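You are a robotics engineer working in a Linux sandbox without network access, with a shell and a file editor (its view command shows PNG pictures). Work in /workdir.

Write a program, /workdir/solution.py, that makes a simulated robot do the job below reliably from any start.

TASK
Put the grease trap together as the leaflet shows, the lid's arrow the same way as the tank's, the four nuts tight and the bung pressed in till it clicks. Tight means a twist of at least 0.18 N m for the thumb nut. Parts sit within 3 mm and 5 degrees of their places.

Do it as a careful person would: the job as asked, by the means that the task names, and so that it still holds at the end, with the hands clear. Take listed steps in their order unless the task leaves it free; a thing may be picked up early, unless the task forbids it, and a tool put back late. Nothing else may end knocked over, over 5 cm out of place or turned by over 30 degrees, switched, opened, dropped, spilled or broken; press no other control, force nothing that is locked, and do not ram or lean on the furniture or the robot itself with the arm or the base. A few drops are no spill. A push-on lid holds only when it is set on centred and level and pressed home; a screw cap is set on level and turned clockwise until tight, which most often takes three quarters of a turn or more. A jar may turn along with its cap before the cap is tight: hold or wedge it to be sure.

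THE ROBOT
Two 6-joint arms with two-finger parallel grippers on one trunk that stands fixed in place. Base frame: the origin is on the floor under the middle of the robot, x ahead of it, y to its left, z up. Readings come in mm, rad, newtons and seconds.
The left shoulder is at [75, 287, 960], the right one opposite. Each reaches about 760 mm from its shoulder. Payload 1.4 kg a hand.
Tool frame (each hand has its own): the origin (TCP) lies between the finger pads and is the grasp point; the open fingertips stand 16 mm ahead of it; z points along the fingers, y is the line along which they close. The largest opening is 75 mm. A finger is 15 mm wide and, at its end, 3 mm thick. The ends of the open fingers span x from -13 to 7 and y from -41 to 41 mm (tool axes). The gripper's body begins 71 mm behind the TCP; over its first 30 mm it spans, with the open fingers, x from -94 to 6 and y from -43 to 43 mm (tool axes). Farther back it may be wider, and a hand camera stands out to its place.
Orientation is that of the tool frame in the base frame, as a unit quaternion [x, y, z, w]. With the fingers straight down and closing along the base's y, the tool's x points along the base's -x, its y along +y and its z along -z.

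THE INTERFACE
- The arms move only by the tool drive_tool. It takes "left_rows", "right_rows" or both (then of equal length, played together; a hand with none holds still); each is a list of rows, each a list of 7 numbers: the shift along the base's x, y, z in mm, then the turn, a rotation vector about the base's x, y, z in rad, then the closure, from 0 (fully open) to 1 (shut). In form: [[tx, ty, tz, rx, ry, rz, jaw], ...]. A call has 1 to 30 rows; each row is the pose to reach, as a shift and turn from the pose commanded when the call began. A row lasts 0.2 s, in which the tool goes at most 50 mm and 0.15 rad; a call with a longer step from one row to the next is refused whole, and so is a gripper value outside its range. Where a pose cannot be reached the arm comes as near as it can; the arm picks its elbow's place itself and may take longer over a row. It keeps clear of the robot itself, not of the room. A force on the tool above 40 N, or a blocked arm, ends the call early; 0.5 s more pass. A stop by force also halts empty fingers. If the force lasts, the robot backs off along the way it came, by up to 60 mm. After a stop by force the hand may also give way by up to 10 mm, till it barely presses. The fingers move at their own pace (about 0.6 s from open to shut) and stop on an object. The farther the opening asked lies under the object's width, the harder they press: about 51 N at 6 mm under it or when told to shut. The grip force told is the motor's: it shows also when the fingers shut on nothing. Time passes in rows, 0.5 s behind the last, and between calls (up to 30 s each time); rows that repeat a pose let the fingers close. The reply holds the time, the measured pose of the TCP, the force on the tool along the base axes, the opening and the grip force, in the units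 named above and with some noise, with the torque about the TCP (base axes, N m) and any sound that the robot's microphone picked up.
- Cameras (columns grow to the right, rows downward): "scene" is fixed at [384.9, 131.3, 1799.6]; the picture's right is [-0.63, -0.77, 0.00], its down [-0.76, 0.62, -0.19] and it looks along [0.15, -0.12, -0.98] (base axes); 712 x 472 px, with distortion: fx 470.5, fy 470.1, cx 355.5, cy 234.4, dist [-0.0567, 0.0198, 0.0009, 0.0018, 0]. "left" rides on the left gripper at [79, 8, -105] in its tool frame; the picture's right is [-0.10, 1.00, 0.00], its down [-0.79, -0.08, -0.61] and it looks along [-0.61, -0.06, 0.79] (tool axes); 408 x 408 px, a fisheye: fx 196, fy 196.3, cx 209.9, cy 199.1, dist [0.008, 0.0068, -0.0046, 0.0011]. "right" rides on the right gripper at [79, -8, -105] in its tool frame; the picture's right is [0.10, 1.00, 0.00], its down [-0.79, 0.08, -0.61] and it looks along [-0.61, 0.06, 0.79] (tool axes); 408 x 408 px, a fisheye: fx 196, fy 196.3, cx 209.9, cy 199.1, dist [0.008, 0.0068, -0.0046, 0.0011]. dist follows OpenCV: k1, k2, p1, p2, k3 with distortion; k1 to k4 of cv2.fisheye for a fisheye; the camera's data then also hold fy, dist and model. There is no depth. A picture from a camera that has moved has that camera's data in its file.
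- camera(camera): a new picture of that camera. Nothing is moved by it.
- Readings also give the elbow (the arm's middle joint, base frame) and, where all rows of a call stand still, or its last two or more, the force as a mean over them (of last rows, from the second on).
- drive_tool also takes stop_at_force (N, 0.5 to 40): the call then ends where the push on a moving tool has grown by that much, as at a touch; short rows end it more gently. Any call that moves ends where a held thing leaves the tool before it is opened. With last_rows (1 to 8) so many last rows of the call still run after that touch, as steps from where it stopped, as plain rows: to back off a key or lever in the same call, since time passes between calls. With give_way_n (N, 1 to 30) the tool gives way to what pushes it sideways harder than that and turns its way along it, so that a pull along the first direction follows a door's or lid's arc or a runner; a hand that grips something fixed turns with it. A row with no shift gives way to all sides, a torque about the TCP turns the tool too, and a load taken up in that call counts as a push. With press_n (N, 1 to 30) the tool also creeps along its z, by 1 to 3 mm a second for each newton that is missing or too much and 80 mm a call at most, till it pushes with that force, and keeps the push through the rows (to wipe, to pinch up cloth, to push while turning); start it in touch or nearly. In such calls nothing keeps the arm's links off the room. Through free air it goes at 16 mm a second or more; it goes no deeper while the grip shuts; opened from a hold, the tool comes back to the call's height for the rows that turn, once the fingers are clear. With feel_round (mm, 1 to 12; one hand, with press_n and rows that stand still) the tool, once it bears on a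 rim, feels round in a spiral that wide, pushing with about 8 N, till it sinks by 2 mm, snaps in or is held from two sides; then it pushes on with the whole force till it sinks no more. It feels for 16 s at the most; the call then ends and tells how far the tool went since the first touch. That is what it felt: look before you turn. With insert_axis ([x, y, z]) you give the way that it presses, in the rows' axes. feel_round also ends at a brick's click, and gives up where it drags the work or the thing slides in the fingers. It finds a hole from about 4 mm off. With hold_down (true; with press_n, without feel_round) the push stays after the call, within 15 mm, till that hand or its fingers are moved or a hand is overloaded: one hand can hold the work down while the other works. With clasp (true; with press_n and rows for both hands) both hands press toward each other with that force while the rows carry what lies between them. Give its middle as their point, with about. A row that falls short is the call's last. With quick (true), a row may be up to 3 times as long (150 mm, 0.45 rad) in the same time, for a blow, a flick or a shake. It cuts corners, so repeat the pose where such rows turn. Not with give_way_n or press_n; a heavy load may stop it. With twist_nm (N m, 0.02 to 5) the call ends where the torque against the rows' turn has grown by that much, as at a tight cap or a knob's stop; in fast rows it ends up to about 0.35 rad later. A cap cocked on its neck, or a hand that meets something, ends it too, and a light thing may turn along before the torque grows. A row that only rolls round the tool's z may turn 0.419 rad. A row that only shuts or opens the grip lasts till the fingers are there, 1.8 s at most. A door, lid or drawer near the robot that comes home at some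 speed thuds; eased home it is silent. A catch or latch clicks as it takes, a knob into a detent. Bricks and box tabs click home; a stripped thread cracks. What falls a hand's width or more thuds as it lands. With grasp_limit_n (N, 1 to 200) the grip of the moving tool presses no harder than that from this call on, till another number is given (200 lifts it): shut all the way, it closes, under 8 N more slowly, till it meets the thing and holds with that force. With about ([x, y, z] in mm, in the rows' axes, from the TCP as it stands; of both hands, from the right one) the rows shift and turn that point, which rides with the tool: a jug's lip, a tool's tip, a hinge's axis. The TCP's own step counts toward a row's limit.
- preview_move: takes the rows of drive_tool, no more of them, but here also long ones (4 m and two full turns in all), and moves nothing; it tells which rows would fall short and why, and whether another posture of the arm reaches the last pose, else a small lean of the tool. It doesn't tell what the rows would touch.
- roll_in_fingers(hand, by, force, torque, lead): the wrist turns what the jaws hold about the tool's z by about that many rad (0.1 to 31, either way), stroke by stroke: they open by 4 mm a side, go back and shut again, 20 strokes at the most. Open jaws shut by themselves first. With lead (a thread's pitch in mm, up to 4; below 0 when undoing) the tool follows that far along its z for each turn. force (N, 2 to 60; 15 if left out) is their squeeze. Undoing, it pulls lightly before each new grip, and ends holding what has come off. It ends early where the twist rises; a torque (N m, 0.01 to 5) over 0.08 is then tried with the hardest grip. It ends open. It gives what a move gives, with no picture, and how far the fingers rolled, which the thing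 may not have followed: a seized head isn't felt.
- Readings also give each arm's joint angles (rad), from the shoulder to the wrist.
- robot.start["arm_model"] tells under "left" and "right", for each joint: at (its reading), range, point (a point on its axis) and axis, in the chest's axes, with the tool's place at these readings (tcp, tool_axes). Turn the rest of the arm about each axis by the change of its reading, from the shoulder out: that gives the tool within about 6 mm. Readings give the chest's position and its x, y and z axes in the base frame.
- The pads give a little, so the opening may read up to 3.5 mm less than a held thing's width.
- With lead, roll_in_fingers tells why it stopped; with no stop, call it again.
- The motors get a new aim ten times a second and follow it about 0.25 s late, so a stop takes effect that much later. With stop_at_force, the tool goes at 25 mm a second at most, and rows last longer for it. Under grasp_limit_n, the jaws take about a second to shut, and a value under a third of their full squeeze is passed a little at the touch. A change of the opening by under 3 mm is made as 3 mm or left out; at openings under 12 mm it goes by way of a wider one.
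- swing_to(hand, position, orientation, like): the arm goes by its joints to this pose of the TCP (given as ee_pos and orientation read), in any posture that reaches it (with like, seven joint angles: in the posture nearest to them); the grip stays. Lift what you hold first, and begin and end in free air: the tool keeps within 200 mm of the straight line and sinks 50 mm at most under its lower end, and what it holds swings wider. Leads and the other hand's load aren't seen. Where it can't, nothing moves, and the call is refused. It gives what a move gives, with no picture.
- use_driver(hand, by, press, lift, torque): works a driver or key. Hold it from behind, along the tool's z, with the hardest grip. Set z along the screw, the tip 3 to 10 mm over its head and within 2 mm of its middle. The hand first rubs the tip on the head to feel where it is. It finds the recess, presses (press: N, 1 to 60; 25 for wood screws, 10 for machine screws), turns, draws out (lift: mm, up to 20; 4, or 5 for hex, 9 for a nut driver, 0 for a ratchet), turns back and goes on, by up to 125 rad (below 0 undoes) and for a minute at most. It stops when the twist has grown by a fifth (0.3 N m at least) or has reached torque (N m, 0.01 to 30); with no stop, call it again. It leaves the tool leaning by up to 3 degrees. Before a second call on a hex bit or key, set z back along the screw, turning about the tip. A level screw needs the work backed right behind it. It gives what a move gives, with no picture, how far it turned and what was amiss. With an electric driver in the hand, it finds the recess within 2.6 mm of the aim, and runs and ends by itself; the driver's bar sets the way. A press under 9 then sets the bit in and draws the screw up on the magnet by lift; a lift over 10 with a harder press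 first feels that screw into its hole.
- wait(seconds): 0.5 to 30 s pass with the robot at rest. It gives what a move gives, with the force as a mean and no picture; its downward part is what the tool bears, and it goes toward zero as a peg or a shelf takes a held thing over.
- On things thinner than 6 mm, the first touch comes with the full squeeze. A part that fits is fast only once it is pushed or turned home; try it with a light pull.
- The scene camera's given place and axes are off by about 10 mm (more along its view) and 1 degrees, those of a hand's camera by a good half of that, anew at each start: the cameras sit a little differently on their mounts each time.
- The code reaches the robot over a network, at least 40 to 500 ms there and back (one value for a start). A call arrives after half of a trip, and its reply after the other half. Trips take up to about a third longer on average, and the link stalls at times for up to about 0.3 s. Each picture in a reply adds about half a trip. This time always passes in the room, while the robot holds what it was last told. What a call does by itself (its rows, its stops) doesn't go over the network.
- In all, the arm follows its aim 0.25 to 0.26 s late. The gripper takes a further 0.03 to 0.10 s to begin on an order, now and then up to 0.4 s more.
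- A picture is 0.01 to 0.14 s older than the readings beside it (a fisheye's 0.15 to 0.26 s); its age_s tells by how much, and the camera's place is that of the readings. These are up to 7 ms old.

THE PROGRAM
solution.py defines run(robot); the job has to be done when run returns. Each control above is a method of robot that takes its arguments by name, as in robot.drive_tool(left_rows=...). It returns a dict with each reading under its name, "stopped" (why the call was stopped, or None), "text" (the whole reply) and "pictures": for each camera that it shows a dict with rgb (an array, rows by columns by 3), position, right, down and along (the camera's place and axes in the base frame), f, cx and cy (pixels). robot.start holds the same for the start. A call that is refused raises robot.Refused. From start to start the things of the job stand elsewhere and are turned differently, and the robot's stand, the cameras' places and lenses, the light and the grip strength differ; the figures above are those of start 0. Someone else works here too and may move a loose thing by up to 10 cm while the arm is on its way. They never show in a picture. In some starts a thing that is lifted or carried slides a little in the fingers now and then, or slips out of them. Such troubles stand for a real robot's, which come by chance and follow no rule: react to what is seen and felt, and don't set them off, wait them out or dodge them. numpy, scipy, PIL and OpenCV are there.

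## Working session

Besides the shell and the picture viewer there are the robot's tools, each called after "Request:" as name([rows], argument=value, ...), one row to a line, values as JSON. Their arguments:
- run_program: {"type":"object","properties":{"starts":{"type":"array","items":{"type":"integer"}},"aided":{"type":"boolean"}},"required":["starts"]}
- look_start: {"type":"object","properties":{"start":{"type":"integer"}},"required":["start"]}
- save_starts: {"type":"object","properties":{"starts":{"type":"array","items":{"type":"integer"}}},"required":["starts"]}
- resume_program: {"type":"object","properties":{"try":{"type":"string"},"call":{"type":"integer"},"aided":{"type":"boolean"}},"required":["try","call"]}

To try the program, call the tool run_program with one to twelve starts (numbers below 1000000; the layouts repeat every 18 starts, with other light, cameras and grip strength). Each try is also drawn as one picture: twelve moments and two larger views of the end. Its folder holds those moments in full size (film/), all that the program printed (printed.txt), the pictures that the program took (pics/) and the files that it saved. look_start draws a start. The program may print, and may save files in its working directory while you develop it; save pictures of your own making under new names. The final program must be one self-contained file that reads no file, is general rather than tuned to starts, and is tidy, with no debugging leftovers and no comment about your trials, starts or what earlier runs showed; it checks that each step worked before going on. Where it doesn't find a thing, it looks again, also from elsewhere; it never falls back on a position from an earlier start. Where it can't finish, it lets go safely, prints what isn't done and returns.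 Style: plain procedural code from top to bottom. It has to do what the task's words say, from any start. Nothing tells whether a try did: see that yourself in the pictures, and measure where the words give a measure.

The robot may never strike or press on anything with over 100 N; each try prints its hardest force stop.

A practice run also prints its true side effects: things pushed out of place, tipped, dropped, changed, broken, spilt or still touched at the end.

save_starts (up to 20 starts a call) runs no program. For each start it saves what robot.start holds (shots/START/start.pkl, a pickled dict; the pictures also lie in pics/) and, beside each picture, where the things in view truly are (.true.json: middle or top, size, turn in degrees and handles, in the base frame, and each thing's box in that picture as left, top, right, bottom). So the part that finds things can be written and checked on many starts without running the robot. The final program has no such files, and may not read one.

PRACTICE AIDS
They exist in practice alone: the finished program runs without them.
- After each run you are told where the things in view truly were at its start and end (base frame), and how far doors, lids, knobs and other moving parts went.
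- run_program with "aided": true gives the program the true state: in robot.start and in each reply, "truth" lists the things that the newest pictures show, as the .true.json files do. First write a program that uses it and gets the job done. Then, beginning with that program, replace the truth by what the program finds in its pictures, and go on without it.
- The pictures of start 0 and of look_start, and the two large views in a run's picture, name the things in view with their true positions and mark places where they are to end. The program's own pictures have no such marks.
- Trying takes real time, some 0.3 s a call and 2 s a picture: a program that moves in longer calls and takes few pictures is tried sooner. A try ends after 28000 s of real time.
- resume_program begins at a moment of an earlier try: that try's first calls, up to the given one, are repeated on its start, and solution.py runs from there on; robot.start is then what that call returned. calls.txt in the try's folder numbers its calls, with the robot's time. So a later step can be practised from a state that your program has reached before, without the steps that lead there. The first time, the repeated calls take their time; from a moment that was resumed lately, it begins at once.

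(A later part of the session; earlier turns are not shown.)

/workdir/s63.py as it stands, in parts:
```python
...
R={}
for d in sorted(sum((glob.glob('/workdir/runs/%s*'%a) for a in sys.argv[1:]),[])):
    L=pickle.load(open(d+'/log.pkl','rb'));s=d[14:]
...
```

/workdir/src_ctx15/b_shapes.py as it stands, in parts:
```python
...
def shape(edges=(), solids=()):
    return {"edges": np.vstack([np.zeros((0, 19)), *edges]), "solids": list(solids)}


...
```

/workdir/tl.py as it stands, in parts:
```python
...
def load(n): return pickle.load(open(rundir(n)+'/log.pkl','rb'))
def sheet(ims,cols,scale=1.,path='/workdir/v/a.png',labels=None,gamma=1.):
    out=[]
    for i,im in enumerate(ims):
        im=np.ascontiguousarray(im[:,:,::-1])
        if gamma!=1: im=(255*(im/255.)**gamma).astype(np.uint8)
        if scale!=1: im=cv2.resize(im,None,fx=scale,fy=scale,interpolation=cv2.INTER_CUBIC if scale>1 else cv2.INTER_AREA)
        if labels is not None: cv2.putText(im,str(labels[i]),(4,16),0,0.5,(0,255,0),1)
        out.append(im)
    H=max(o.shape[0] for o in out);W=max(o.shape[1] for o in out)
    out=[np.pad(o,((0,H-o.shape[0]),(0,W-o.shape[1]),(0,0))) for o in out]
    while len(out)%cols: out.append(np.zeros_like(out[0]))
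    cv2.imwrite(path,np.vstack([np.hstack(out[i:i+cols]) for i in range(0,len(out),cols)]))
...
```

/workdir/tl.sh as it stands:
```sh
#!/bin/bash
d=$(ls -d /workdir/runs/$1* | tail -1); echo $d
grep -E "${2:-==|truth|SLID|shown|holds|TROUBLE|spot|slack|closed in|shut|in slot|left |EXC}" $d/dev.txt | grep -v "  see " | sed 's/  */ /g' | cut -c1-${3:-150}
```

Request:
run_program(starts=[218,219,220,221,222,223,224,225,226,227,228,229], aided=false)

```text
start 218: the program ran to its end; ended at 1192 s after 797 calls; force stops 0; side effects: none; picture: runs/079_start218/film.png
truly, at the start (base frame, mm): grease trap tank middle [470.0, 382.0, 818.0], turned -41.0 degrees; perforated screen middle [703.0, 208.0, 797.0], turned -41.0 degrees; arched baffle middle [628.0, 275.0, 798.0], turned -41.0 degrees; low weir middle [666.0, 241.0, 788.0], turned -41.0 degrees; crumb strainer middle [554.0, 152.0, 798.0], turned 49.0 degrees; outlet pipe middle [637.0, 79.0, 792.0], turned -41.0 degrees; trap lid middle [246.0, 524.0, 768.0], turned 49.0 degrees; thumb nut middle [279.0, 354.0, 761.0], turned -41.0 degrees; thumb nut middle [324.0, 315.0, 761.0], turned -41.0 degrees; thumb nut middle [369.0, 275.0, 761.0], turned -41.0 degrees; thumb nut middle [414.0, 235.0, 761.0], turned -41.0 degrees; inspection bung middle [459.0, 196.0, 765.0], turned -41.0 degrees; white parts board middle [442.0, 351.0, 754.0], turned -41.0 degrees; grease trap leaflet middle [545.0, 650.0, 873.0], turned -48.0 degrees; tart middle [200.0, 741.0, 754.0], turned -168.0 degrees
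truly, at the end (base frame, mm): grease trap tank middle [470.0, 382.0, 818.0], turned -41.0 degrees; trap lid middle [471.0, 382.0, 881.0], turned -41.0 degrees; thumb nut middle [340.0, 398.0, 880.0], turned -27.0 degrees; thumb nut middle [502.0, 255.0, 880.0], turned -56.0 degrees; thumb nut middle [600.0, 366.0, 880.0], turned -54.0 degrees; thumb nut middle [438.0, 509.0, 880.0], turned -17.0 degrees; inspection bung middle [531.0, 329.0, 877.0], turned -11.0 degrees; white parts board middle [442.0, 351.0, 754.0], turned -41.0 degrees; grease trap leaflet middle [545.0, 650.0, 873.0], turned -48.0 degrees; tart middle [200.0, 741.0, 754.0], turned -168.0 degrees
nut 4: tightened with 0.43 N m
nut 3: tightened with 0.48 N m
nut 2: tightened with 0.41 N m
nut 1: tightened with 0.54 N m
The grease trap is put together.

start 219: the program ran to its end; ended at 1128 s after 800 calls; force stops 1, the hardest at 40 N; side effects: none; picture: runs/079_start219/film.png
truly, at the start (base frame, mm): grease trap tank middle [480.0, 370.0, 818.0], turned -51.0 degrees; perforated screen middle [682.0, 161.0, 797.0], turned -51.0 degrees; arched baffle middle [619.0, 238.0, 798.0], turned -51.0 degrees; low weir middle [651.0, 200.0, 788.0], turned -51.0 degrees; crumb strainer middle [526.0, 129.0, 798.0], turned 39.0 degrees; outlet pipe middle [596.0, 44.0, 792.0], turned -51.0 degrees; trap lid middle [281.0, 545.0, 768.0], turned 39.0 degrees; thumb nut middle [287.0, 373.0, 761.0], turned -51.0 degrees; thumb nut middle [325.0, 327.0, 761.0], turned -51.0 degrees; thumb nut middle [363.0, 280.0, 761.0], turned -51.0 degrees; thumb nut middle [401.0, 234.0, 761.0], turned -51.0 degrees; inspection bung middle [439.0, 188.0, 765.0], turned -51.0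 degrees; white parts board middle [447.0, 343.0, 754.0], turned -51.0 degrees; tart middle [200.0, 741.0, 754.0], turned -168.0 degrees; grease trap leaflet middle [600.0, 668.0, 873.0], turned -37.0 degrees; tart middle [260.0, 801.0, 754.0], turned -54.0 degrees
truly, at the end (base frame, mm): grease trap tank middle [480.0, 370.0, 818.0], turned -51.0 degrees; arched baffle middle [487.0, 362.0, 816.0], turned -51.0 degrees; low weir middle [515.0, 327.0, 806.0], turned -51.0 degrees; outlet pipe middle [533.0, 305.0, 810.0], turned -82.0 degrees; trap lid middle [480.0, 370.0, 881.0], turned -51.0 degrees; thumb nut middle [491.0, 239.0, 880.0], turned -123.0 degrees; thumb nut middle [605.0, 333.0, 880.0], turned -38.0 degrees; thumb nut middle [469.0, 500.0, 880.0], turned -20.0 degrees; thumb nut middle [482.0, 239.0, 761.0], turned -59.0 degrees; inspection bung middle [439.0, 188.0, 765.0], turned -51.0 degrees; white parts board middle [447.0, 343.0, 754.0], turned -51.0 degrees; grease trap leaflet middle [600.0, 668.0, 873.0], turned -37.0 degrees
far left nut: the nut 4 has moved
nut 3: tightened with 0.42 N m
nut 2: tightened with 0.42 N m
nut 1: tightened with 0.50 N m
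near left nut: the fingers do not get to their grip
near left nut: the left arm was stopped: stopped in row 1 (left hand): the force on the tool passed its limit at 40 N (the readings are from after the stop); the commanded pose is now the measured one
near left nut: the nut 4 is not in the fingers
near left nut: the nut 4 is not in the fingers
near left nut: the nut 4 is not in the fingers
near left nut: the nut 4 is not in the fingers
near left nut: the nut 4 is not in the fingers
near left nut: the nut 4 is not in the fingers
Not done: near left nut, bung

start 220: the program ran to its end; ended at 1465 s after 772 calls; force stops 0; side effects: none; picture: runs/079_start220/film.png
truly, at the start (base frame, mm): grease trap tank middle [446.0, 362.0, 818.0], turned -46.0 degrees; perforated screen middle [665.0, 171.0, 797.0], turned -46.0 degrees; arched baffle middle [595.0, 243.0, 798.0], turned -46.0 degrees; low weir middle [630.0, 207.0, 788.0], turned -46.0 degrees; crumb strainer middle [511.0, 127.0, 798.0], turned 44.0 degrees; outlet pipe middle [588.0, 48.0, 792.0], turned -46.0 degrees; trap lid middle [233.0, 521.0, 768.0], turned 44.0 degrees; thumb nut middle [253.0, 350.0, 761.0], turned -46.0 degrees; thumb nut middle [295.0, 307.0, 761.0], turned -46.0 degrees; thumb nut middle [337.0, 264.0, 761.0], turned -46.0 degrees; thumb nut middle [378.0, 221.0, 761.0], turned -46.0 degrees; inspection bung middle [420.0, 177.0, 765.0], turned -46.0 degrees; white parts board middle [415.0, 333.0, 754.0], turned -46.0 degrees; tart middle [200.0, 741.0, 754.0], turned -168.0 degrees
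truly, at the end (base frame, mm): grease trap tank middle [445.0, 362.0, 818.0], turned -46.0 degrees; trap lid middle [445.0, 361.0, 881.0], turned -46.0 degrees; thumb nut middle [317.0, 388.0, 880.0], turned -3.0 degrees; thumb nut middle [467.0, 233.0, 880.0], turned -59.0 degrees; thumb nut middle [574.0, 336.0, 880.0], turned -46.0 degrees; thumb nut middle [423.0, 491.0, 880.0], turned -19.0 degrees; inspection bung middle [501.0, 304.0, 877.0], turned 74.0 degrees; white parts board middle [415.0, 333.0, 754.0], turned -46.0 degrees; tart middle [200.0, 741.0, 754.0], turned -168.0 degrees
nut 4: tightened with 0.47 N m
nut 3: tightened with 0.41 N m
nut 2: tightened with 0.31 N m
nut 1: tightened with 0.43 N m
The grease trap is put together.

start 221: the program ran to its end; ended at 1765 s after 1022 calls; force stops 0; side effects: none; picture: runs/079_start221/film.png
truly, at the start (base frame, mm): grease trap tank middle [561.0, -44.0, 818.0], turned -90.0 degrees; perforated screen middle [585.0, -334.0, 797.0], turned -90.0 degrees; arched baffle middle [585.0, -234.0, 798.0], turned -90.0 degrees; low weir middle [585.0, -284.0, 788.0], turned -90.0 degrees; crumb strainer middle [444.0, -259.0, 798.0], turned 0.0 degrees; outlet pipe middle [444.0, -369.0, 792.0], turned -90.0 degrees; trap lid middle [519.0, 218.0, 768.0], turned 0.0 degrees; thumb nut middle [414.0, 81.0, 761.0], turned -90.0 degrees; thumb nut middle [414.0, 21.0, 761.0], turned -90.0 degrees; thumb nut middle [414.0, -39.0, 761.0], turned -90.0 degrees; thumb nut middle [414.0, -99.0, 761.0], turned -90.0 degrees; inspection bung middle [414.0, -159.0, 765.0], turned -90.0 degrees; white parts board middle [519.0, -44.0, 754.0], turned -90.0 degrees
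truly, at the end (base frame, mm): grease trap tank middle [559.0, -40.0, 818.0], turned -85.0 degrees; trap lid middle [560.0, -41.0, 881.0], turned -86.0 degrees; thumb nut middle [642.0, -142.0, 880.0], turned -124.0 degrees; thumb nut middle [477.0, 62.0, 880.0], turned 35.0 degrees; thumb nut middle [494.0, -154.0, 880.0], turned -146.0 degrees; thumb nut middle [625.0, 73.0, 880.0], turned 170.0 degrees; inspection bung middle [566.0, -121.0, 877.0], turned -85.0 degrees
screen: the screen does not sit in its place
nut 4: tightened with 0.35 N m
nut 1: tightened with 0.48 N m
nut 3: tightened with 0.60 N m
nut 2: tightened with 0.57 N m
The grease trap is put together.

start 222: the program ran to its end; ended at 1506 s after 1096 calls; force stops 0; side effects: none; picture: runs/079_start222/film.png
truly, at the start (base frame, mm): grease trap tank middle [584.0, -67.0, 818.0], turned -95.0 degrees; perforated screen middle [583.0, -358.0, 797.0], turned -95.0 degrees; arched baffle middle [592.0, -258.0, 798.0], turned -95.0 degrees; low weir middle [588.0, -308.0, 788.0], turned -95.0 degrees; crumb strainer middle [449.0, -271.0, 798.0], turned -5.0 degrees; outlet pipe middle [440.0, -381.0, 792.0], turned -95.0 degrees; trap lid middle [564.0, 198.0, 768.0], turned -5.0 degrees; thumb nut middle [448.0, 70.0, 761.0], turned -95.0 degrees; thumb nut middle [443.0, 10.0, 761.0], turned -95.0 degrees; thumb nut middle [438.0, -50.0, 761.0], turned -95.0 degrees; thumb nut middle [433.0, -109.0, 761.0], turned -95.0 degrees; inspection bung middle [428.0, -169.0, 765.0], turned -95.0 degrees; white parts board middle [542.0, -63.0, 754.0], turned -95.0 degrees
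truly, at the end (base frame, mm): grease trap tank middle [580.0, -40.0, 818.0], turned -95.0 degrees; trap lid middle [580.0, -41.0, 881.0], turned -95.0 degrees; thumb nut middle [515.0, 73.0, 880.0], turned -160.0 degrees; thumb nut middle [497.0, -142.0, 880.0], turned 165.0 degrees; thumb nut middle [645.0, -154.0, 880.0], turned -145.0 degrees; thumb nut middle [662.0, 61.0, 880.0], turned 152.0 degrees; inspection bung middle [574.0, -121.0, 877.0], turned -80.0 degrees
centring the strainer: the strainer stands aside of its place
centring the strainer: the strainer stands aside of its place
centring the strainer: the strainer stands aside of its place
nut 4: tightened with 0.40 N m
far right nut: the nut is not in the fingers
nut 3: tightened with 0.54 N m
nut 2: tightened with 0.40 N m
nut 1: tightened with 0.69 N m
The grease trap is put together.

start 223: the program ran to its end; ended at 1417 s after 859 calls; force stops 0; side effects: none; picture: runs/079_start223/film.png
truly, at the start (base frame, mm): grease trap tank middle [451.0, 395.0, 818.0], turned -43.0 degrees; perforated screen middle [679.0, 215.0, 797.0], turned -43.0 degrees; arched baffle middle [606.0, 283.0, 798.0], turned -43.0 degrees; low weir middle [643.0, 249.0, 788.0], turned -43.0 degrees; crumb strainer middle [528.0, 163.0, 798.0], turned 47.0 degrees; outlet pipe middle [609.0, 88.0, 792.0], turned -43.0 degrees; trap lid middle [230.0, 543.0, 768.0], turned 47.0 degrees; thumb nut middle [259.0, 372.0, 761.0], turned -43.0 degrees; thumb nut middle [303.0, 332.0, 761.0], turned -43.0 degrees; thumb nut middle [347.0, 291.0, 761.0], turned -43.0 degrees; thumb nut middle [391.0, 250.0, 761.0], turned -43.0 degrees; inspection bung middle [435.0, 209.0, 765.0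], turned -43.0 degrees; white parts board middle [422.0, 364.0, 754.0], turned -43.0 degrees
truly, at the end (base frame, mm): grease trap tank middle [450.0, 395.0, 818.0], turned -43.0 degrees; trap lid middle [451.0, 395.0, 881.0], turned -43.0 degrees; thumb nut middle [580.0, 376.0, 880.0], turned 166.0 degrees; thumb nut middle [479.0, 267.0, 880.0], turned -43.0 degrees; thumb nut middle [422.0, 523.0, 880.0], turned -28.0 degrees; thumb nut middle [321.0, 414.0, 880.0], turned -33.0 degrees; inspection bung middle [510.0, 341.0, 877.0], turned 63.0 degrees; white parts board middle [422.0, 364.0, 754.0], turned -43.0 degrees; tart middle [200.0, 741.0, 754.0], turned -168.0 degrees
nut 3: tightened with 0.44 N m
far right nut: the nut 4 was not where it was thought to be
nut 1: tightened with 0.38 N m
nut 2: tightened with 0.58 N m
near left nut: the nut 4 stood too near the tank
near left nut: the nut 4 stood too near the tank
nut 4: tightened with 0.41 N m
The grease trap is put together.

start 224: the program ran to its end; ended at 1284 s after 862 calls; force stops 0; side effects: none; picture: runs/079_start224/film.png
truly, at the start (base frame, mm): grease trap tank middle [491.0, 412.0, 818.0], turned -50.0 degrees; perforated screen middle [698.0, 207.0, 797.0], turned -50.0 degrees; arched baffle middle [633.0, 283.0, 798.0], turned -50.0 degrees; low weir middle [665.0, 245.0, 788.0], turned -50.0 degrees; crumb strainer middle [542.0, 173.0, 798.0], turned 40.0 degrees; outlet pipe middle [613.0, 89.0, 792.0], turned -50.0 degrees; trap lid middle [289.0, 584.0, 768.0], turned 40.0 degrees; thumb nut middle [298.0, 412.0, 761.0], turned -50.0 degrees; thumb nut middle [337.0, 366.0, 761.0], turned -50.0 degrees; thumb nut middle [376.0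, 321.0, 761.0], turned -50.0 degrees; thumb nut middle [415.0, 275.0, 761.0], turned -50.0 degrees; inspection bung middle [454.0, 229.0, 765.0], turned -50.0 degrees; white parts board middle [459.0, 385.0, 754.0], turned -50.0 degrees
truly, at the end (base frame, mm): grease trap tank middle [491.0, 412.0, 818.0], turned -50.0 degrees; trap lid middle [491.0, 411.0, 881.0], turned -50.0 degrees; thumb nut middle [365.0, 446.0, 880.0], turned -179.0 degrees; thumb nut middle [504.0, 282.0, 880.0], turned -144.0 degrees; thumb nut middle [617.0, 378.0, 880.0], turned -98.0 degrees; thumb nut middle [477.0, 542.0, 880.0], turned -72.0 degrees; inspection bung middle [543.0, 350.0, 877.0], turned -4.0 degrees; white parts board middle [459.0, 385.0, 754.0], turned -50.0 degrees; tart middle [200.0, 741.0, 754.0], turned -168.0 degrees
nut 4: tightened with 0.55 N m
nut 3: tightened with 0.50 N m
nut 2: tightened with 0.45 N m
nut 1: tightened with 0.48 N m
The grease trap is put together.

start 225: the program ran to its end; ended at 1679 s after 1043 calls; force stops 0; side effects: none; picture: runs/079_start225/film.png
truly, at the start (base frame, mm): grease trap tank middle [569.0, -61.0, 818.0], turned -93.0 degrees; perforated screen middle [579.0, -352.0, 797.0], turned -93.0 degrees; arched baffle middle [584.0, -252.0, 798.0], turned -93.0 degrees; low weir middle [581.0, -302.0, 788.0], turned -93.0 degrees; crumb strainer middle [442.0, -270.0, 798.0], turned -3.0 degrees; outlet pipe middle [436.0, -380.0, 792.0], turned -93.0 degrees; trap lid middle [541.0, 202.0, 768.0], turned -3.0 degrees; thumb nut middle [429.0, 71.0, 761.0], turned -93.0 degrees; thumb nut middle [426.0, 11.0, 761.0], turned -93.0 degrees; thumb nut middle [423.0, -49.0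, 761.0], turned -93.0 degrees; thumb nut middle [420.0, -109.0, 761.0], turned -93.0 degrees; inspection bung middle [417.0, -169.0, 765.0], turned -93.0 degrees; white parts board middle [527.0, -59.0, 754.0], turned -93.0 degrees
truly, at the end (base frame, mm): grease trap tank middle [562.0, -36.0, 818.0], turned -92.0 degrees; trap lid middle [562.0, -36.0, 881.0], turned -92.0 degrees; thumb nut middle [492.0, 75.0, 880.0], turned 37.0 degrees; thumb nut middle [485.0, -141.0, 880.0], turned -9.0 degrees; thumb nut middle [633.0, -146.0, 880.0], turned -146.0 degrees; thumb nut middle [640.0, 70.0, 880.0], turned 155.0 degrees; inspection bung middle [559.0, -116.0, 877.0], turned -92.0 degrees
nut 4: tightened with 0.60 N m
nut 3: tightened with 0.67 N m
nut 2: tightened with 0.74 N m
near left nut: the nut 1 has moved
near left nut: the nut 1 stood too near the tank
nut 1: tightened with 0.71 N m
The grease trap is put together.

start 226: the program ran to its end; ended at 1511 s after 772 calls; force stops 0; side effects: none; picture: runs/079_start226/film.png
truly, at the start (base frame, mm): grease trap tank middle [462.0, 369.0, 818.0], turned -41.0 degrees; perforated screen middle [698.0, 198.0, 797.0], turned -41.0 degrees; arched baffle middle [622.0, 263.0, 798.0], turned -41.0 degrees; low weir middle [660.0, 231.0, 788.0], turned -41.0 degrees; crumb strainer middle [549.0, 140.0, 798.0], turned 49.0 degrees; outlet pipe middle [633.0, 69.0, 792.0], turned -41.0 degrees; trap lid middle [236.0, 508.0, 768.0], turned 49.0 degrees; thumb nut middle [272.0, 339.0, 761.0], turned -41.0 degrees; thumb nut middle [317.0, 300.0, 761.0], turned -41.0 degrees; thumb nut middle [363.0, 261.0, 761.0], turned -41.0 degrees; thumb nut middle [408.0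, 222.0, 761.0], turned -41.0 degrees; inspection bung middle [454.0, 182.0, 765.0], turned -41.0 degrees; white parts board middle [435.0, 337.0, 754.0], turned -41.0 degrees; grease trap leaflet middle [599.0, 611.0, 873.0], turned -38.0 degrees; tart middle [200.0, 741.0, 754.0], turned -168.0 degrees
truly, at the end (base frame, mm): grease trap tank middle [462.0, 369.0, 818.0], turned -41.0 degrees; trap lid middle [462.0, 368.0, 881.0], turned -41.0 degrees; thumb nut middle [495.0, 242.0, 880.0], turned 38.0 degrees; thumb nut middle [332.0, 383.0, 880.0], turned -21.0 degrees; thumb nut middle [428.0, 495.0, 880.0], turned -44.0 degrees; thumb nut middle [592.0, 354.0, 880.0], turned -68.0 degrees; inspection bung middle [523.0, 316.0, 877.0], turned -100.0 degrees; white parts board middle [435.0, 337.0, 754.0], turned -41.0 degrees; grease trap leaflet middle [599.0, 611.0, 873.0], turned -38.0 degrees
nut 3: tightened with 0.44 N m
nut 4: tightened with 0.49 N m
nut 1: tightened with 0.43 N m
nut 2: tightened with 0.39 N m
The grease trap is put together.

start 227: the program ran to its end; ended at 1362 s after 759 calls; force stops 0; side effects: none; picture: runs/079_start227/film.png
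truly, at the start (base frame, mm): grease trap tank middle [445.0, -15.0, 818.0], turned -87.0 degrees; perforated screen middle [486.0, -303.0, 797.0], turned -87.0 degrees; arched baffle middle [480.0, -203.0, 798.0], turned -87.0 degrees; low weir middle [483.0, -253.0, 788.0], turned -87.0 degrees; crumb strainer middle [341.0, -237.0, 798.0], turned 3.0 degrees; outlet pipe middle [347.0, -346.0, 792.0], turned -87.0 degrees; trap lid middle [388.0, 244.0, 768.0], turned 3.0 degrees; thumb nut middle [291.0, 101.0, 761.0], turned -87.0 degrees; thumb nut middle [295.0, 41.0, 761.0], turned -87.0 degrees; thumb nut middle [298.0, -19.0, 761.0], turned -87.0 degrees; thumb nut middle [302.0, -79.0, 761.0], turned -87.0 degrees; inspection bung middle [305.0, -138.0, 765.0], turned -87.0 degrees; white parts board middle [403.0, -18.0, 754.0], turned -87.0 degrees; tart middle [516.0, 433.0, 754.0], turned 147.0 degrees
truly, at the end (base frame, mm): grease trap tank middle [445.0, -15.0, 818.0], turned -87.0 degrees; trap lid middle [445.0, -16.0, 881.0], turned -87.0 degrees; thumb nut middle [524.0, -119.0, 880.0], turned 163.0 degrees; thumb nut middle [376.0, -127.0, 880.0], turned 168.0 degrees; thumb nut middle [513.0, 96.0, 880.0], turned -72.0 degrees; thumb nut middle [365.0, 89.0, 880.0], turned -40.0 degrees; inspection bung middle [450.0, -96.0, 877.0], turned -72.0 degrees; tart middle [516.0, 433.0, 754.0], turned 147.0 degrees; tart middle [516.0, 516.0, 754.0], turned 90.0 degrees; tart middle [600.0, 433.0, 754.0], turned -99.0 degrees; pizza box left front ear middle [481.0, 664.0, 741.0], turned to -0.0 degrees (shut 90.0, open 0.0); baking tray middle [600.0, 474.0, 744.0], turned 90.0 degrees; tart middle [600.0, 516.0, 754.0], turned -156.0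 degrees
truly, parts that move: pizza box left front ear turns from 90 (shut) to 0 (open) degrees: -0 at the start, -0 to -0 on the way, -0 at the end
centring the strainer: the strainer stands aside of its place
far left nut: the nut 4 has moved
nut 3: tightened with 0.51 N m
nut 1: tightened with 0.56 N m
nut 2: tightened with 0.60 N m
near left nut: the nut 4 stood too near the tank
nut 4: tightened with 0.53 N m
The grease trap is put together.

start 228: the program ran to its end; ended at 1233 s after 780 calls; force stops 0; side effects: none; picture: runs/079_start228/film.png
truly, at the start (base frame, mm): grease trap tank middle [466.0, 373.0, 818.0], turned -50.0 degrees; perforated screen middle [671.0, 166.0, 797.0], turned -50.0 degrees; arched baffle middle [606.0, 243.0, 798.0], turned -50.0 degrees; low weir middle [638.0, 205.0, 788.0], turned -50.0 degrees; crumb strainer middle [514.0, 133.0, 798.0], turned 40.0 degrees; outlet pipe middle [585.0, 49.0, 792.0], turned -50.0 degrees; trap lid middle [266.0, 547.0, 768.0], turned 40.0 degrees; thumb nut middle [273.0, 375.0, 761.0], turned -50.0 degrees; thumb nut middle [312.0, 329.0, 761.0], turned -50.0 degrees; thumb nut middle [350.0, 283.0, 761.0], turned -50.0 degrees; thumb nut middle [389.0, 237.0, 761.0], turned -50.0 degrees; inspection bung middle [427.0, 191.0, 765.0], turned -50.0 degrees; white parts board middle [434.0, 346.0, 754.0], turned -50.0 degrees
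truly, at the end (base frame, mm): grease trap tank middle [466.0, 373.0, 818.0], turned -50.0 degrees; trap lid middle [466.0, 374.0, 881.0], turned -50.0 degrees; thumb nut middle [340.0, 409.0, 880.0], turned -23.0 degrees; thumb nut middle [478.0, 243.0, 880.0], turned -81.0 degrees; thumb nut middle [592.0, 338.0, 880.0], turned -38.0 degrees; thumb nut middle [453.0, 504.0, 880.0], turned -84.0 degrees; inspection bung middle [518.0, 312.0, 877.0], turned -80.0 degrees; white parts board middle [434.0, 346.0, 754.0], turned -50.0 degrees
nut 4: tightened with 0.45 N m
nut 3: tightened with 0.63 N m
nut 2: tightened with 0.59 N m
nut 1: tightened with 0.60 N m
The grease trap is put together.

start 229: the program ran to its end; ended at 1410 s after 902 calls; force stops 0; side effects: none; picture: runs/079_start229/film.png
truly, at the start (base frame, mm): grease trap tank middle [452.0, 374.0, 818.0], turned -43.0 degrees; perforated screen middle [681.0, 195.0, 797.0], turned -43.0 degrees; arched baffle middle [608.0, 263.0, 798.0], turned -43.0 degrees; low weir middle [644.0, 229.0, 788.0], turned -43.0 degrees; crumb strainer middle [531.0, 142.0, 798.0], turned 47.0 degrees; outlet pipe middle [612.0, 68.0, 792.0], turned -43.0 degrees; trap lid middle [230.0, 520.0, 768.0], turned 47.0 degrees; thumb nut middle [260.0, 350.0, 761.0], turned -43.0 degrees; thumb nut middle [304.0, 310.0, 761.0], turned -43.0 degrees; thumb nut middle [348.0, 269.0, 761.0], turned -43.0 degrees; thumb nut middle [393.0, 228.0, 761.0], turned -43.0 degrees; inspection bung middle [437.0, 188.0, 765.0], turned -43.0 degrees; white parts board middle [423.0, 343.0, 754.0], turned -43.0 degrees
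truly, at the end (base frame, mm): grease trap tank middle [451.0, 374.0, 818.0], turned -43.0 degrees; trap lid middle [451.0, 374.0, 881.0], turned -43.0 degrees; thumb nut middle [322.0, 393.0, 880.0], turned -10.0 degrees; thumb nut middle [480.0, 246.0, 880.0], turned -80.0 degrees; thumb nut middle [423.0, 502.0, 880.0], turned -17.0 degrees; thumb nut middle [581.0, 355.0, 880.0], turned -77.0 degrees; inspection bung middle [510.0, 320.0, 877.0], turned -73.0 degrees; white parts board middle [423.0, 343.0, 754.0], turned -43.0 degrees; tart middle [200.0, 741.0, 754.0], turned -168.0 degrees
screen: the screen had shifted in the fingers
nut 3: tightened with 0.47 N m
nut 4: tightened with 0.56 N m
nut 2: tightened with 0.69 N m
nut 1: tightened with 0.58 N m
The grease trap is put together.
```

```bash
cd /workdir && ls runs/079_start219 runs/079_start219/film; ls runs/079_start219/pics | wc -l; ls runs/079_start219/pics | tail -5; grep -n -i "force on the tool" runs/079_start219/calls.txt | cut -c1-200; sed -n 640,660p runs/079_start219/calls.txt | cut -c1-150
```

```text
runs/079_start219:
calls.txt
film
film.png
pics
printed.txt
solution.py

runs/079_start219/film:
00_0s.png
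01_58s.png
02_109s.png
03_212s.png
04_334s.png
05_517s.png
06_748s.png
07_924s.png
08_994s.png
09_1054s.png
10_1086s.png
11_1128s.png
498
834_left.png
839_left.json
839_left.png
844_left.json
844_left.png
640 977.6 s drive_tool
641 978.4 s drive_tool
642 979.3 s drive_tool
643 980.1 s drive_tool
644 980.1 s camera
645 981.2 s drive_tool
646 981.9 s drive_tool
647 982.7 s drive_tool
648 983.5 s drive_tool
649 984.7 s drive_tool
650 986.9 s drive_tool
651 991.1 s drive_tool
652 991.2 s camera
653 991.6 s camera
654 993.1 s drive_tool
655 993.1 s camera
656 993.5 s camera
657 995.2 s drive_tool
658 995.3 s camera
659 996.3 s drive_tool
660 997.1 s drive_tool
```

View /workdir/runs/079_start219/film.png

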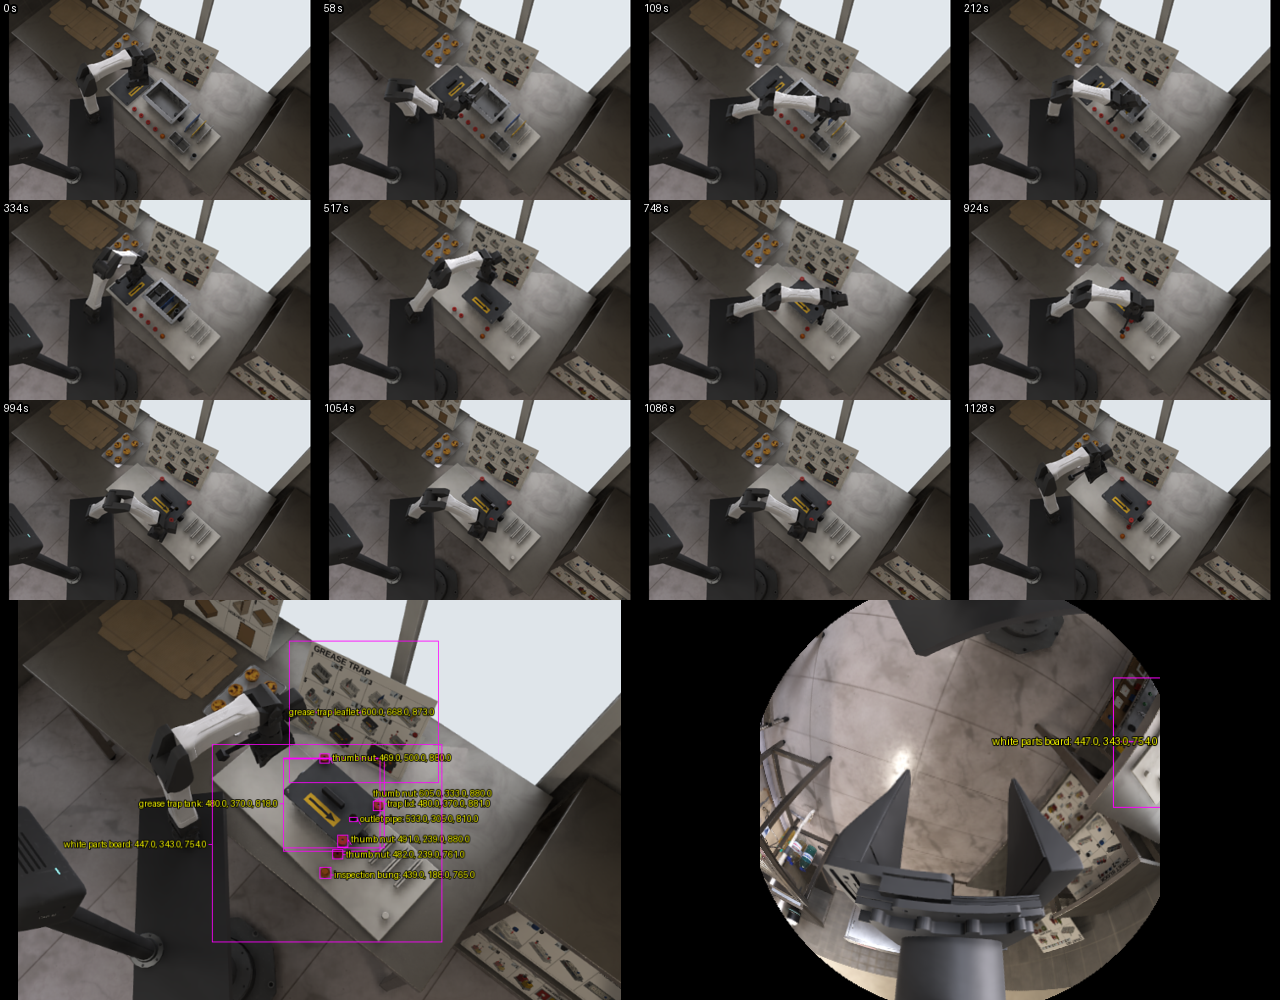

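```bash
cd /workdir && ls runs/079_start219/pics | grep png | tail -75 | tr '\n' ' '; sed -n 650,730p runs/079_start219/calls.txt | awk '{printf "%s:%s:%s ",$1,$2,substr($4,1,3)}'; cat > grid.py <<'E'
import sys,cv2,numpy as np,glob
run=sys.argv[1];opt=dict(a.split('=') for a in sys.argv[2:] if '=' in a);ns=[a for a in sys.argv[2:] if '=' not in a]
d=sorted(glob.glob('/workdir/runs/%s*'%run))[0];ims=[];s=float(opt.get('s',1));cols=int(opt.get('cols',4))
for n in ns:
    f=glob.glob('%s/pics/%03d_*.png'%(d,int(n)))[0];im=cv2.imread(f)
    if 'crop' in opt:
        x0,y0,x1,y1=map(int,opt['crop'].split(','));im=im[y0:y1,x0:x1]
    elif im.shape[1]!=408: im=cv2.resize(im,(408,408))
    if 'g' in opt: im=(255*(im/255.)**float(opt['g'])).astype(np.uint8)
    im=cv2.resize(im,None,fx=s,fy=s,interpolation=cv2.INTER_CUBIC);cv2.putText(im,f.split('/')[-1][:-4],(3,14),0,.5,(0,255,255),1);ims.append(im)
while len(ims)%cols: ims.append(0*ims[0])
cv2.imwrite('/workdir/v/a.png',np.vstack([np.hstack(ims[i:i+cols]) for i in range(0,len(ims),cols)]))
E
```

```text
583_left.png 585_left.png 590_left.png 596_left.png 601_left.png 606_left.png 611_left.png 616_left.png 621_left.png 627_left.png 631_left.png 635_left.png 639_left.png 644_left.png 648_left.png 654_left.png 659_left.png 663_left.png 668_left.png 672_left.png 679_left.png 681_left.png 682_scene.png 684_left.png 685_scene.png 687_left.png 692_left.png 697_left.png 705_left.png 706_scene.png 708_left.png 709_scene.png 711_left.png 716_left.png 721_left.png 729_left.png 730_scene.png 732_left.png 733_scene.png 736_left.png 741_left.png 746_left.png 753_left.png 754_scene.png 756_left.png 757_scene.png 763_left.png 768_left.png 771_left.png 777_left.png 778_scene.png 780_left.png 781_scene.png 784_left.png 786_left.png 791_left.png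 792_scene.png 794_left.png 795_scene.png 797_left.png 802_left.png 807_left.png 812_left.png 813_scene.png 815_left.png 816_scene.png 819_left.png 821_left.png 826_left.png 827_scene.png 829_left.png 830_scene.png 834_left.png 839_left.png 844_left.png 650:986.9:dri 651:991.1:dri 652:991.2:cam 653:991.6:cam 654:993.1:dri 655:993.1:cam 656:993.5:cam 657:995.2:dri 658:995.3:cam 659:996.3:dri 660:997.1:dri 661:997.9:dri 662:998.6:dri 663:998.7:cam 664:999.8:dri 665:1000.5:dri 666:1001.3:dri 667:1002.1:dri 668:1002.2:cam 669:1003.2:dri 670:1004.0:dri 671:1005.2:dri 672:1006.4:dri 673:1008.8:dri 674:1010.8:dri 675:1011.6:swi 676:1011.6:cam 677:1012.1:cam 678:1013.6:dri 679:1013.6:cam 680:1014.0:cam 681:1014.9:dri 682:1016.5:dri 683:1016.6:cam 684:1017.6:dri 685:1018.4:dri 686:1019.3:dri 687:1020.1:dri 688:1020.1:cam 689:1021.3:dri 690:1022.1:dri 691:1022.8:dri 692:1023.6:dri 693:1023.7:cam 694:1024.7:dri 695:1025.5:dri 696:1026.8:dri 697:1028.2:dri 698:1030.6:dri 699:1032.6:dri 700:1032.7:cam 701:1033.0:cam 702:1034.5:dri 703:1034.6:cam 704:1034.9:cam 705:1035.8:dri 706:1036.6:dri 707:1037.4:dri 708:1038.2:dri 709:1039.5:dri 710:1039.6:cam 711:1040.7:dri 712:1041.5:dri 713:1042.3:dri 714:1043.1:dri 715:1043.1:cam 716:1044.1:dri 717:1044.9:dri 718:1045.0:cam 719:1046.0:dri 720:1047.2:dri 721:1048.5:dri 722:1050.9:dri 723:1053.4:dri 724:1053.5:cam 725:1053.9:cam 726:1055.4:dri 727:1055.5:cam 728:1055.8:cam 729:1056.7:dri 730:1058.1:dri 
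```

```bash
cd /workdir && python3 grid.py 079_start219 679 684 687 692 697 705 711 721 736 746 786 844 g=.7 s=.9
```

```text
(no output)
```

View /workdir/v/a.png

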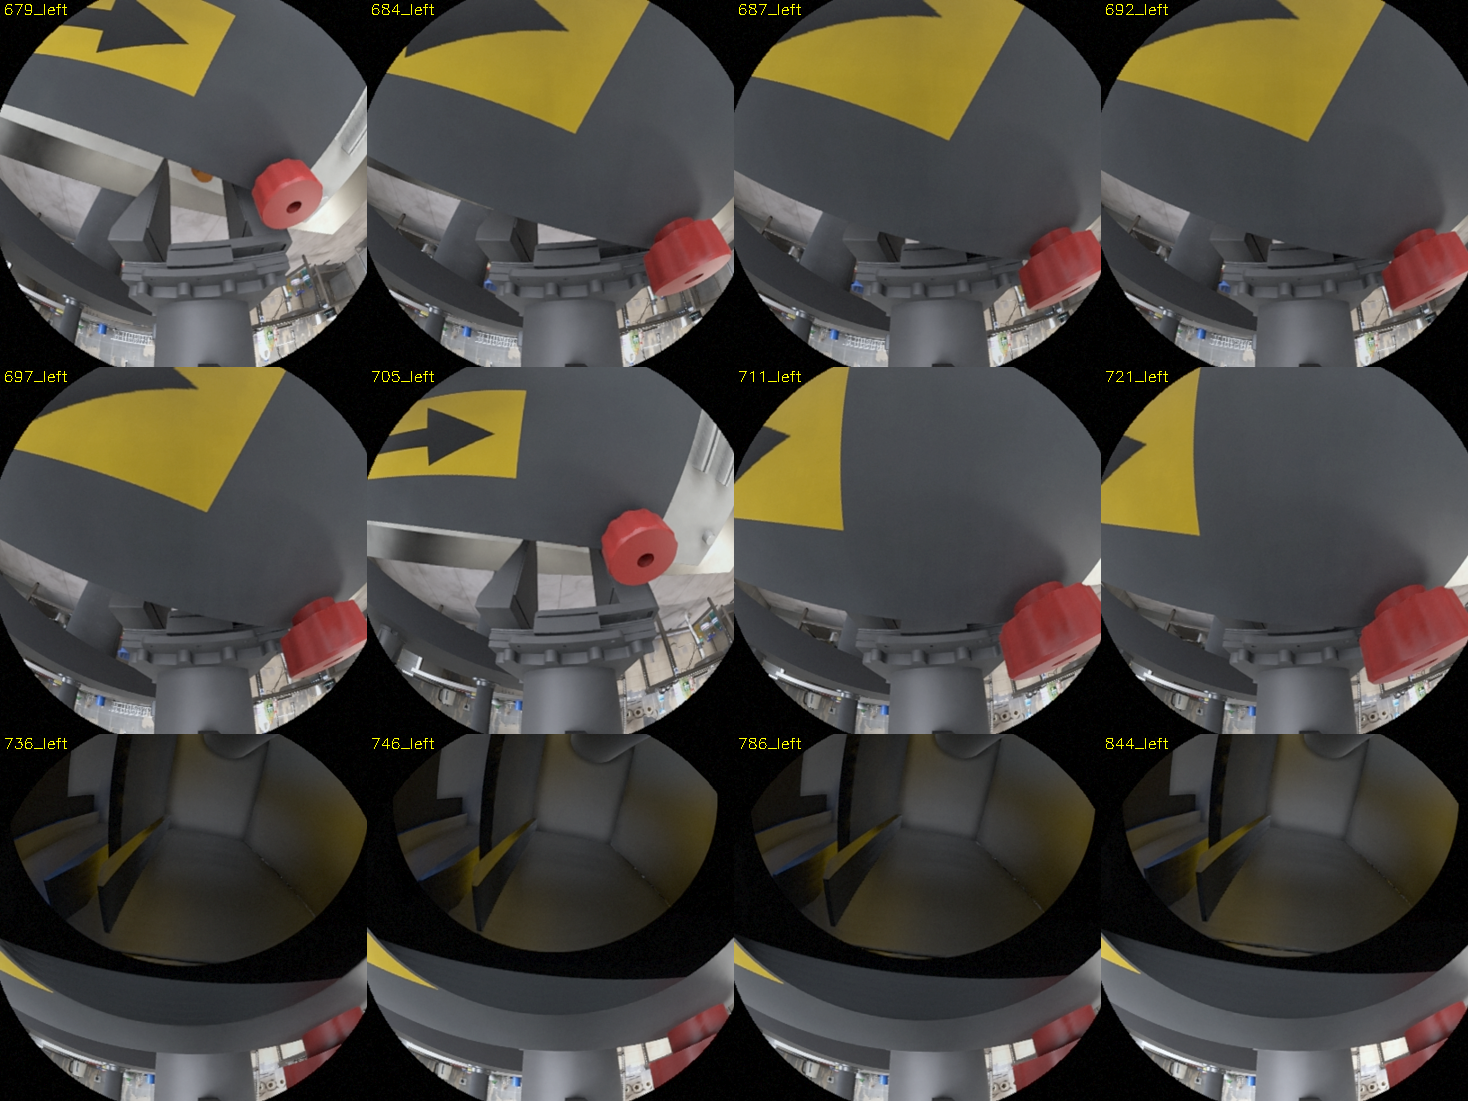

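```bash
cd /workdir && ls runs/079_start219/pics | grep scene.png | tr '\n' ' '; python3 - <<'E'
import cv2,numpy as np,glob
fs=sorted(glob.glob('/workdir/runs/079_start219/film/*.png'))
print(cv2.imread(fs[0]).shape)
ims=[]
for f in [fs[i] for i in (4,5,6,7,8,11)]:
    im=cv2.imread(f);h,w=im.shape[:2];c=im[int(h*.45):int(h*.8),int(w*.42):int(w*.68)]
    c=cv2.resize((255*(c/255.)**.7).astype(np.uint8),None,fx=2.4,fy=2.4,interpolation=cv2.INTER_CUBIC);cv2.putText(c,f.split('/')[-1],(3,14),0,.5,(0,255,255),1);ims.append(c)
cv2.imwrite('/workdir/v/a.png',np.vstack([np.hstack(ims[:3]),np.hstack(ims[3:])]))
E
```

```text
000_scene.png 682_scene.png 685_scene.png 706_scene.png 709_scene.png 730_scene.png 733_scene.png 754_scene.png 757_scene.png 778_scene.png 781_scene.png 792_scene.png 795_scene.png 813_scene.png 816_scene.png 827_scene.png 830_scene.png (400, 640, 3)
```

View /workdir/v/a.png

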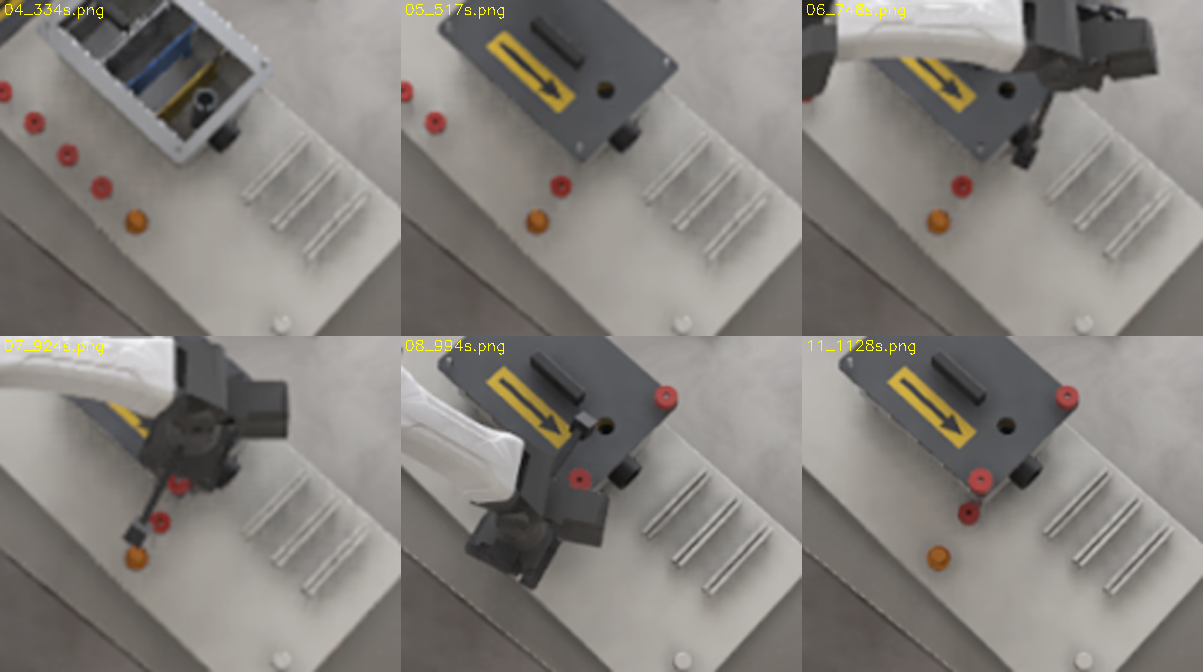

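```bash
cd /workdir && cat lib.py | head -50; grep -l "rake_out" *.py dev/*.py; ls runs/074_start201 | grep ck_ | tr '\n' ' '; ./tl.sh 074_start201 "== done" 80; cat dev/full.py
```

```text
import glob as _g, sys as _s
for _f in sorted(_g.glob('/workdir/src/[a-y]_*.py')): exec(compile(open(_f).read(),_f,'exec'))
from tl import load,sheet,rundir
def draw(pic,items,s=2,gamma=.75,crop=None):
    im=cv2.resize((255*(pic['rgb']/255.)**gamma).astype(np.uint8),None,fx=s,fy=s,interpolation=cv2.INTER_CUBIC)
    for uv,col in items:
        for i,p in enumerate(uv):
            c=col if isinstance(col,tuple) else ((0,255,0) if col[i]>.5 else (255,0,0))
            cv2.circle(im,tuple(int(v*16) for v in (p+.5)*s-.5),10 if s<4 else 16,c,-1,cv2.LINE_AA,4)
    if crop: im=im[crop[1]*s:(crop[1]+crop[3])*s,crop[0]*s:(crop[0]+crop[2])*s]
    return im
def truth_pose(l,name,k=0,z=752.):
    t=[t for t in l['truth'] if name in t['name']][k]
    return pose(t['centre'][:2]+[z],rot_z(t['yaw']*DEG))
def adj(M):
    R,p=M[:3,:3],M[:3,3];A=np.zeros((6,6));A[:3,:3]=A[3:,3:]=R;A[:3,3:]=np.cross(p,R.T).T;return A
def ortho(pic,M,o,ex,ey,w,h,s):
    a,b=np.meshgrid(np.arange(0,w,1/s),np.arange(0,h,1/s))
    P=np.array(o)+a[...,None]*np.array(ex)+b[...,None]*np.array(ey)
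    uv=project(pic,apply(M,P)).astype(np.float32)
    return cv2.remap(pic['rgb'],uv[...,0],uv[...,1],cv2.INTER_CUBIC)
import pickle
from tl import plot
def logof(d): return pickle.load(open(sorted(_g.glob('/workdir/runs/%s*'%d))[0]+'/log.pkl','rb'))
def restore(p):
    S.closed=False
    for k,v in pickle.loads(pickle.dumps(p['state'])).items(): setattr(S,k,v)
    pic=dict(p['pic']);pic['rgb']=cv2.imdecode(p['png'],1);pic['camera']=p['cam'];return pic
class _Fake:
    def __init__(s,n): s.start=pickle.load(open('/workdir/shots/%d/start.pkl'%n,'rb'))
LAY=pickle.load(open('/workdir/lay.pkl','rb'))
def ideal(n):
    global see_fingers
    f=see_fingers;see_fingers=lambda p:None
    begin(_Fake(n));see_fingers=f
    put('board',None,LAY[n]@inverse(BOARD_PLACE['tank']))
    for name,place in BOARD_PLACE.items(): put(name,'board',where('board')@place)
    S.table=740
def log(*a): print(*[('%.2f'%x) if isinstance(x,float) else x for x in a])
def tell(*a): pass
def wrap(a): return (a + np.pi) % (2 * np.pi) - np.pi
final_v1.py
solution.py
ck_0.pkl ck_101.pkl ck_103.pkl ck_11.pkl ck_132.pkl ck_14.pkl ck_143.pkl ck_148.pkl ck_172.pkl ck_178.pkl ck_182.pkl ck_201.pkl ck_214.pkl ck_218.pkl ck_238.pkl ck_247.pkl ck_251.pkl ck_266.pkl ck_364.pkl ck_371.pkl ck_375.pkl ck_388.pkl ck_42.pkl ck_479.pkl ck_490.pkl ck_494.pkl ck_515.pkl ck_54.pkl ck_56.pkl ck_597.pkl ck_621.pkl ck_625.pkl ck_638.pkl ck_742.pkl ck_751.pkl ck_755.pkl ck_779.pkl ck_780.pkl ck_91.pkl /workdir/runs/074_start201
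[0] == done finding the kit t=0 real=6
[0] == done bringing the tank within reach t=0 real=6
[42] == done screen t=98 real=127
[91] == done baffle t=194 real=238
[132] == done weir t=280 real=331
[172] == done strainer t=338 real=375
[172] == done centring the strainer t=338 real=375
[201] == done pipe t=386 real=421
[238] == done lid t=462 real=496
[364] == done far left nut t=715 real=730
[364] == done sliding the tank's left end back t=715 real=730
[479] == done far right nut t=951 real=919
[479] == done sliding the tank's right end back t=951 real=919
[597] == done near right nut t=1184 real=1090
[742] == done near left nut t=1467 real=1320
[779] == done bung t=1519 real=1366
[780] == done clearing the hands t=1523 real=1367
DEV['troubles']=7
```

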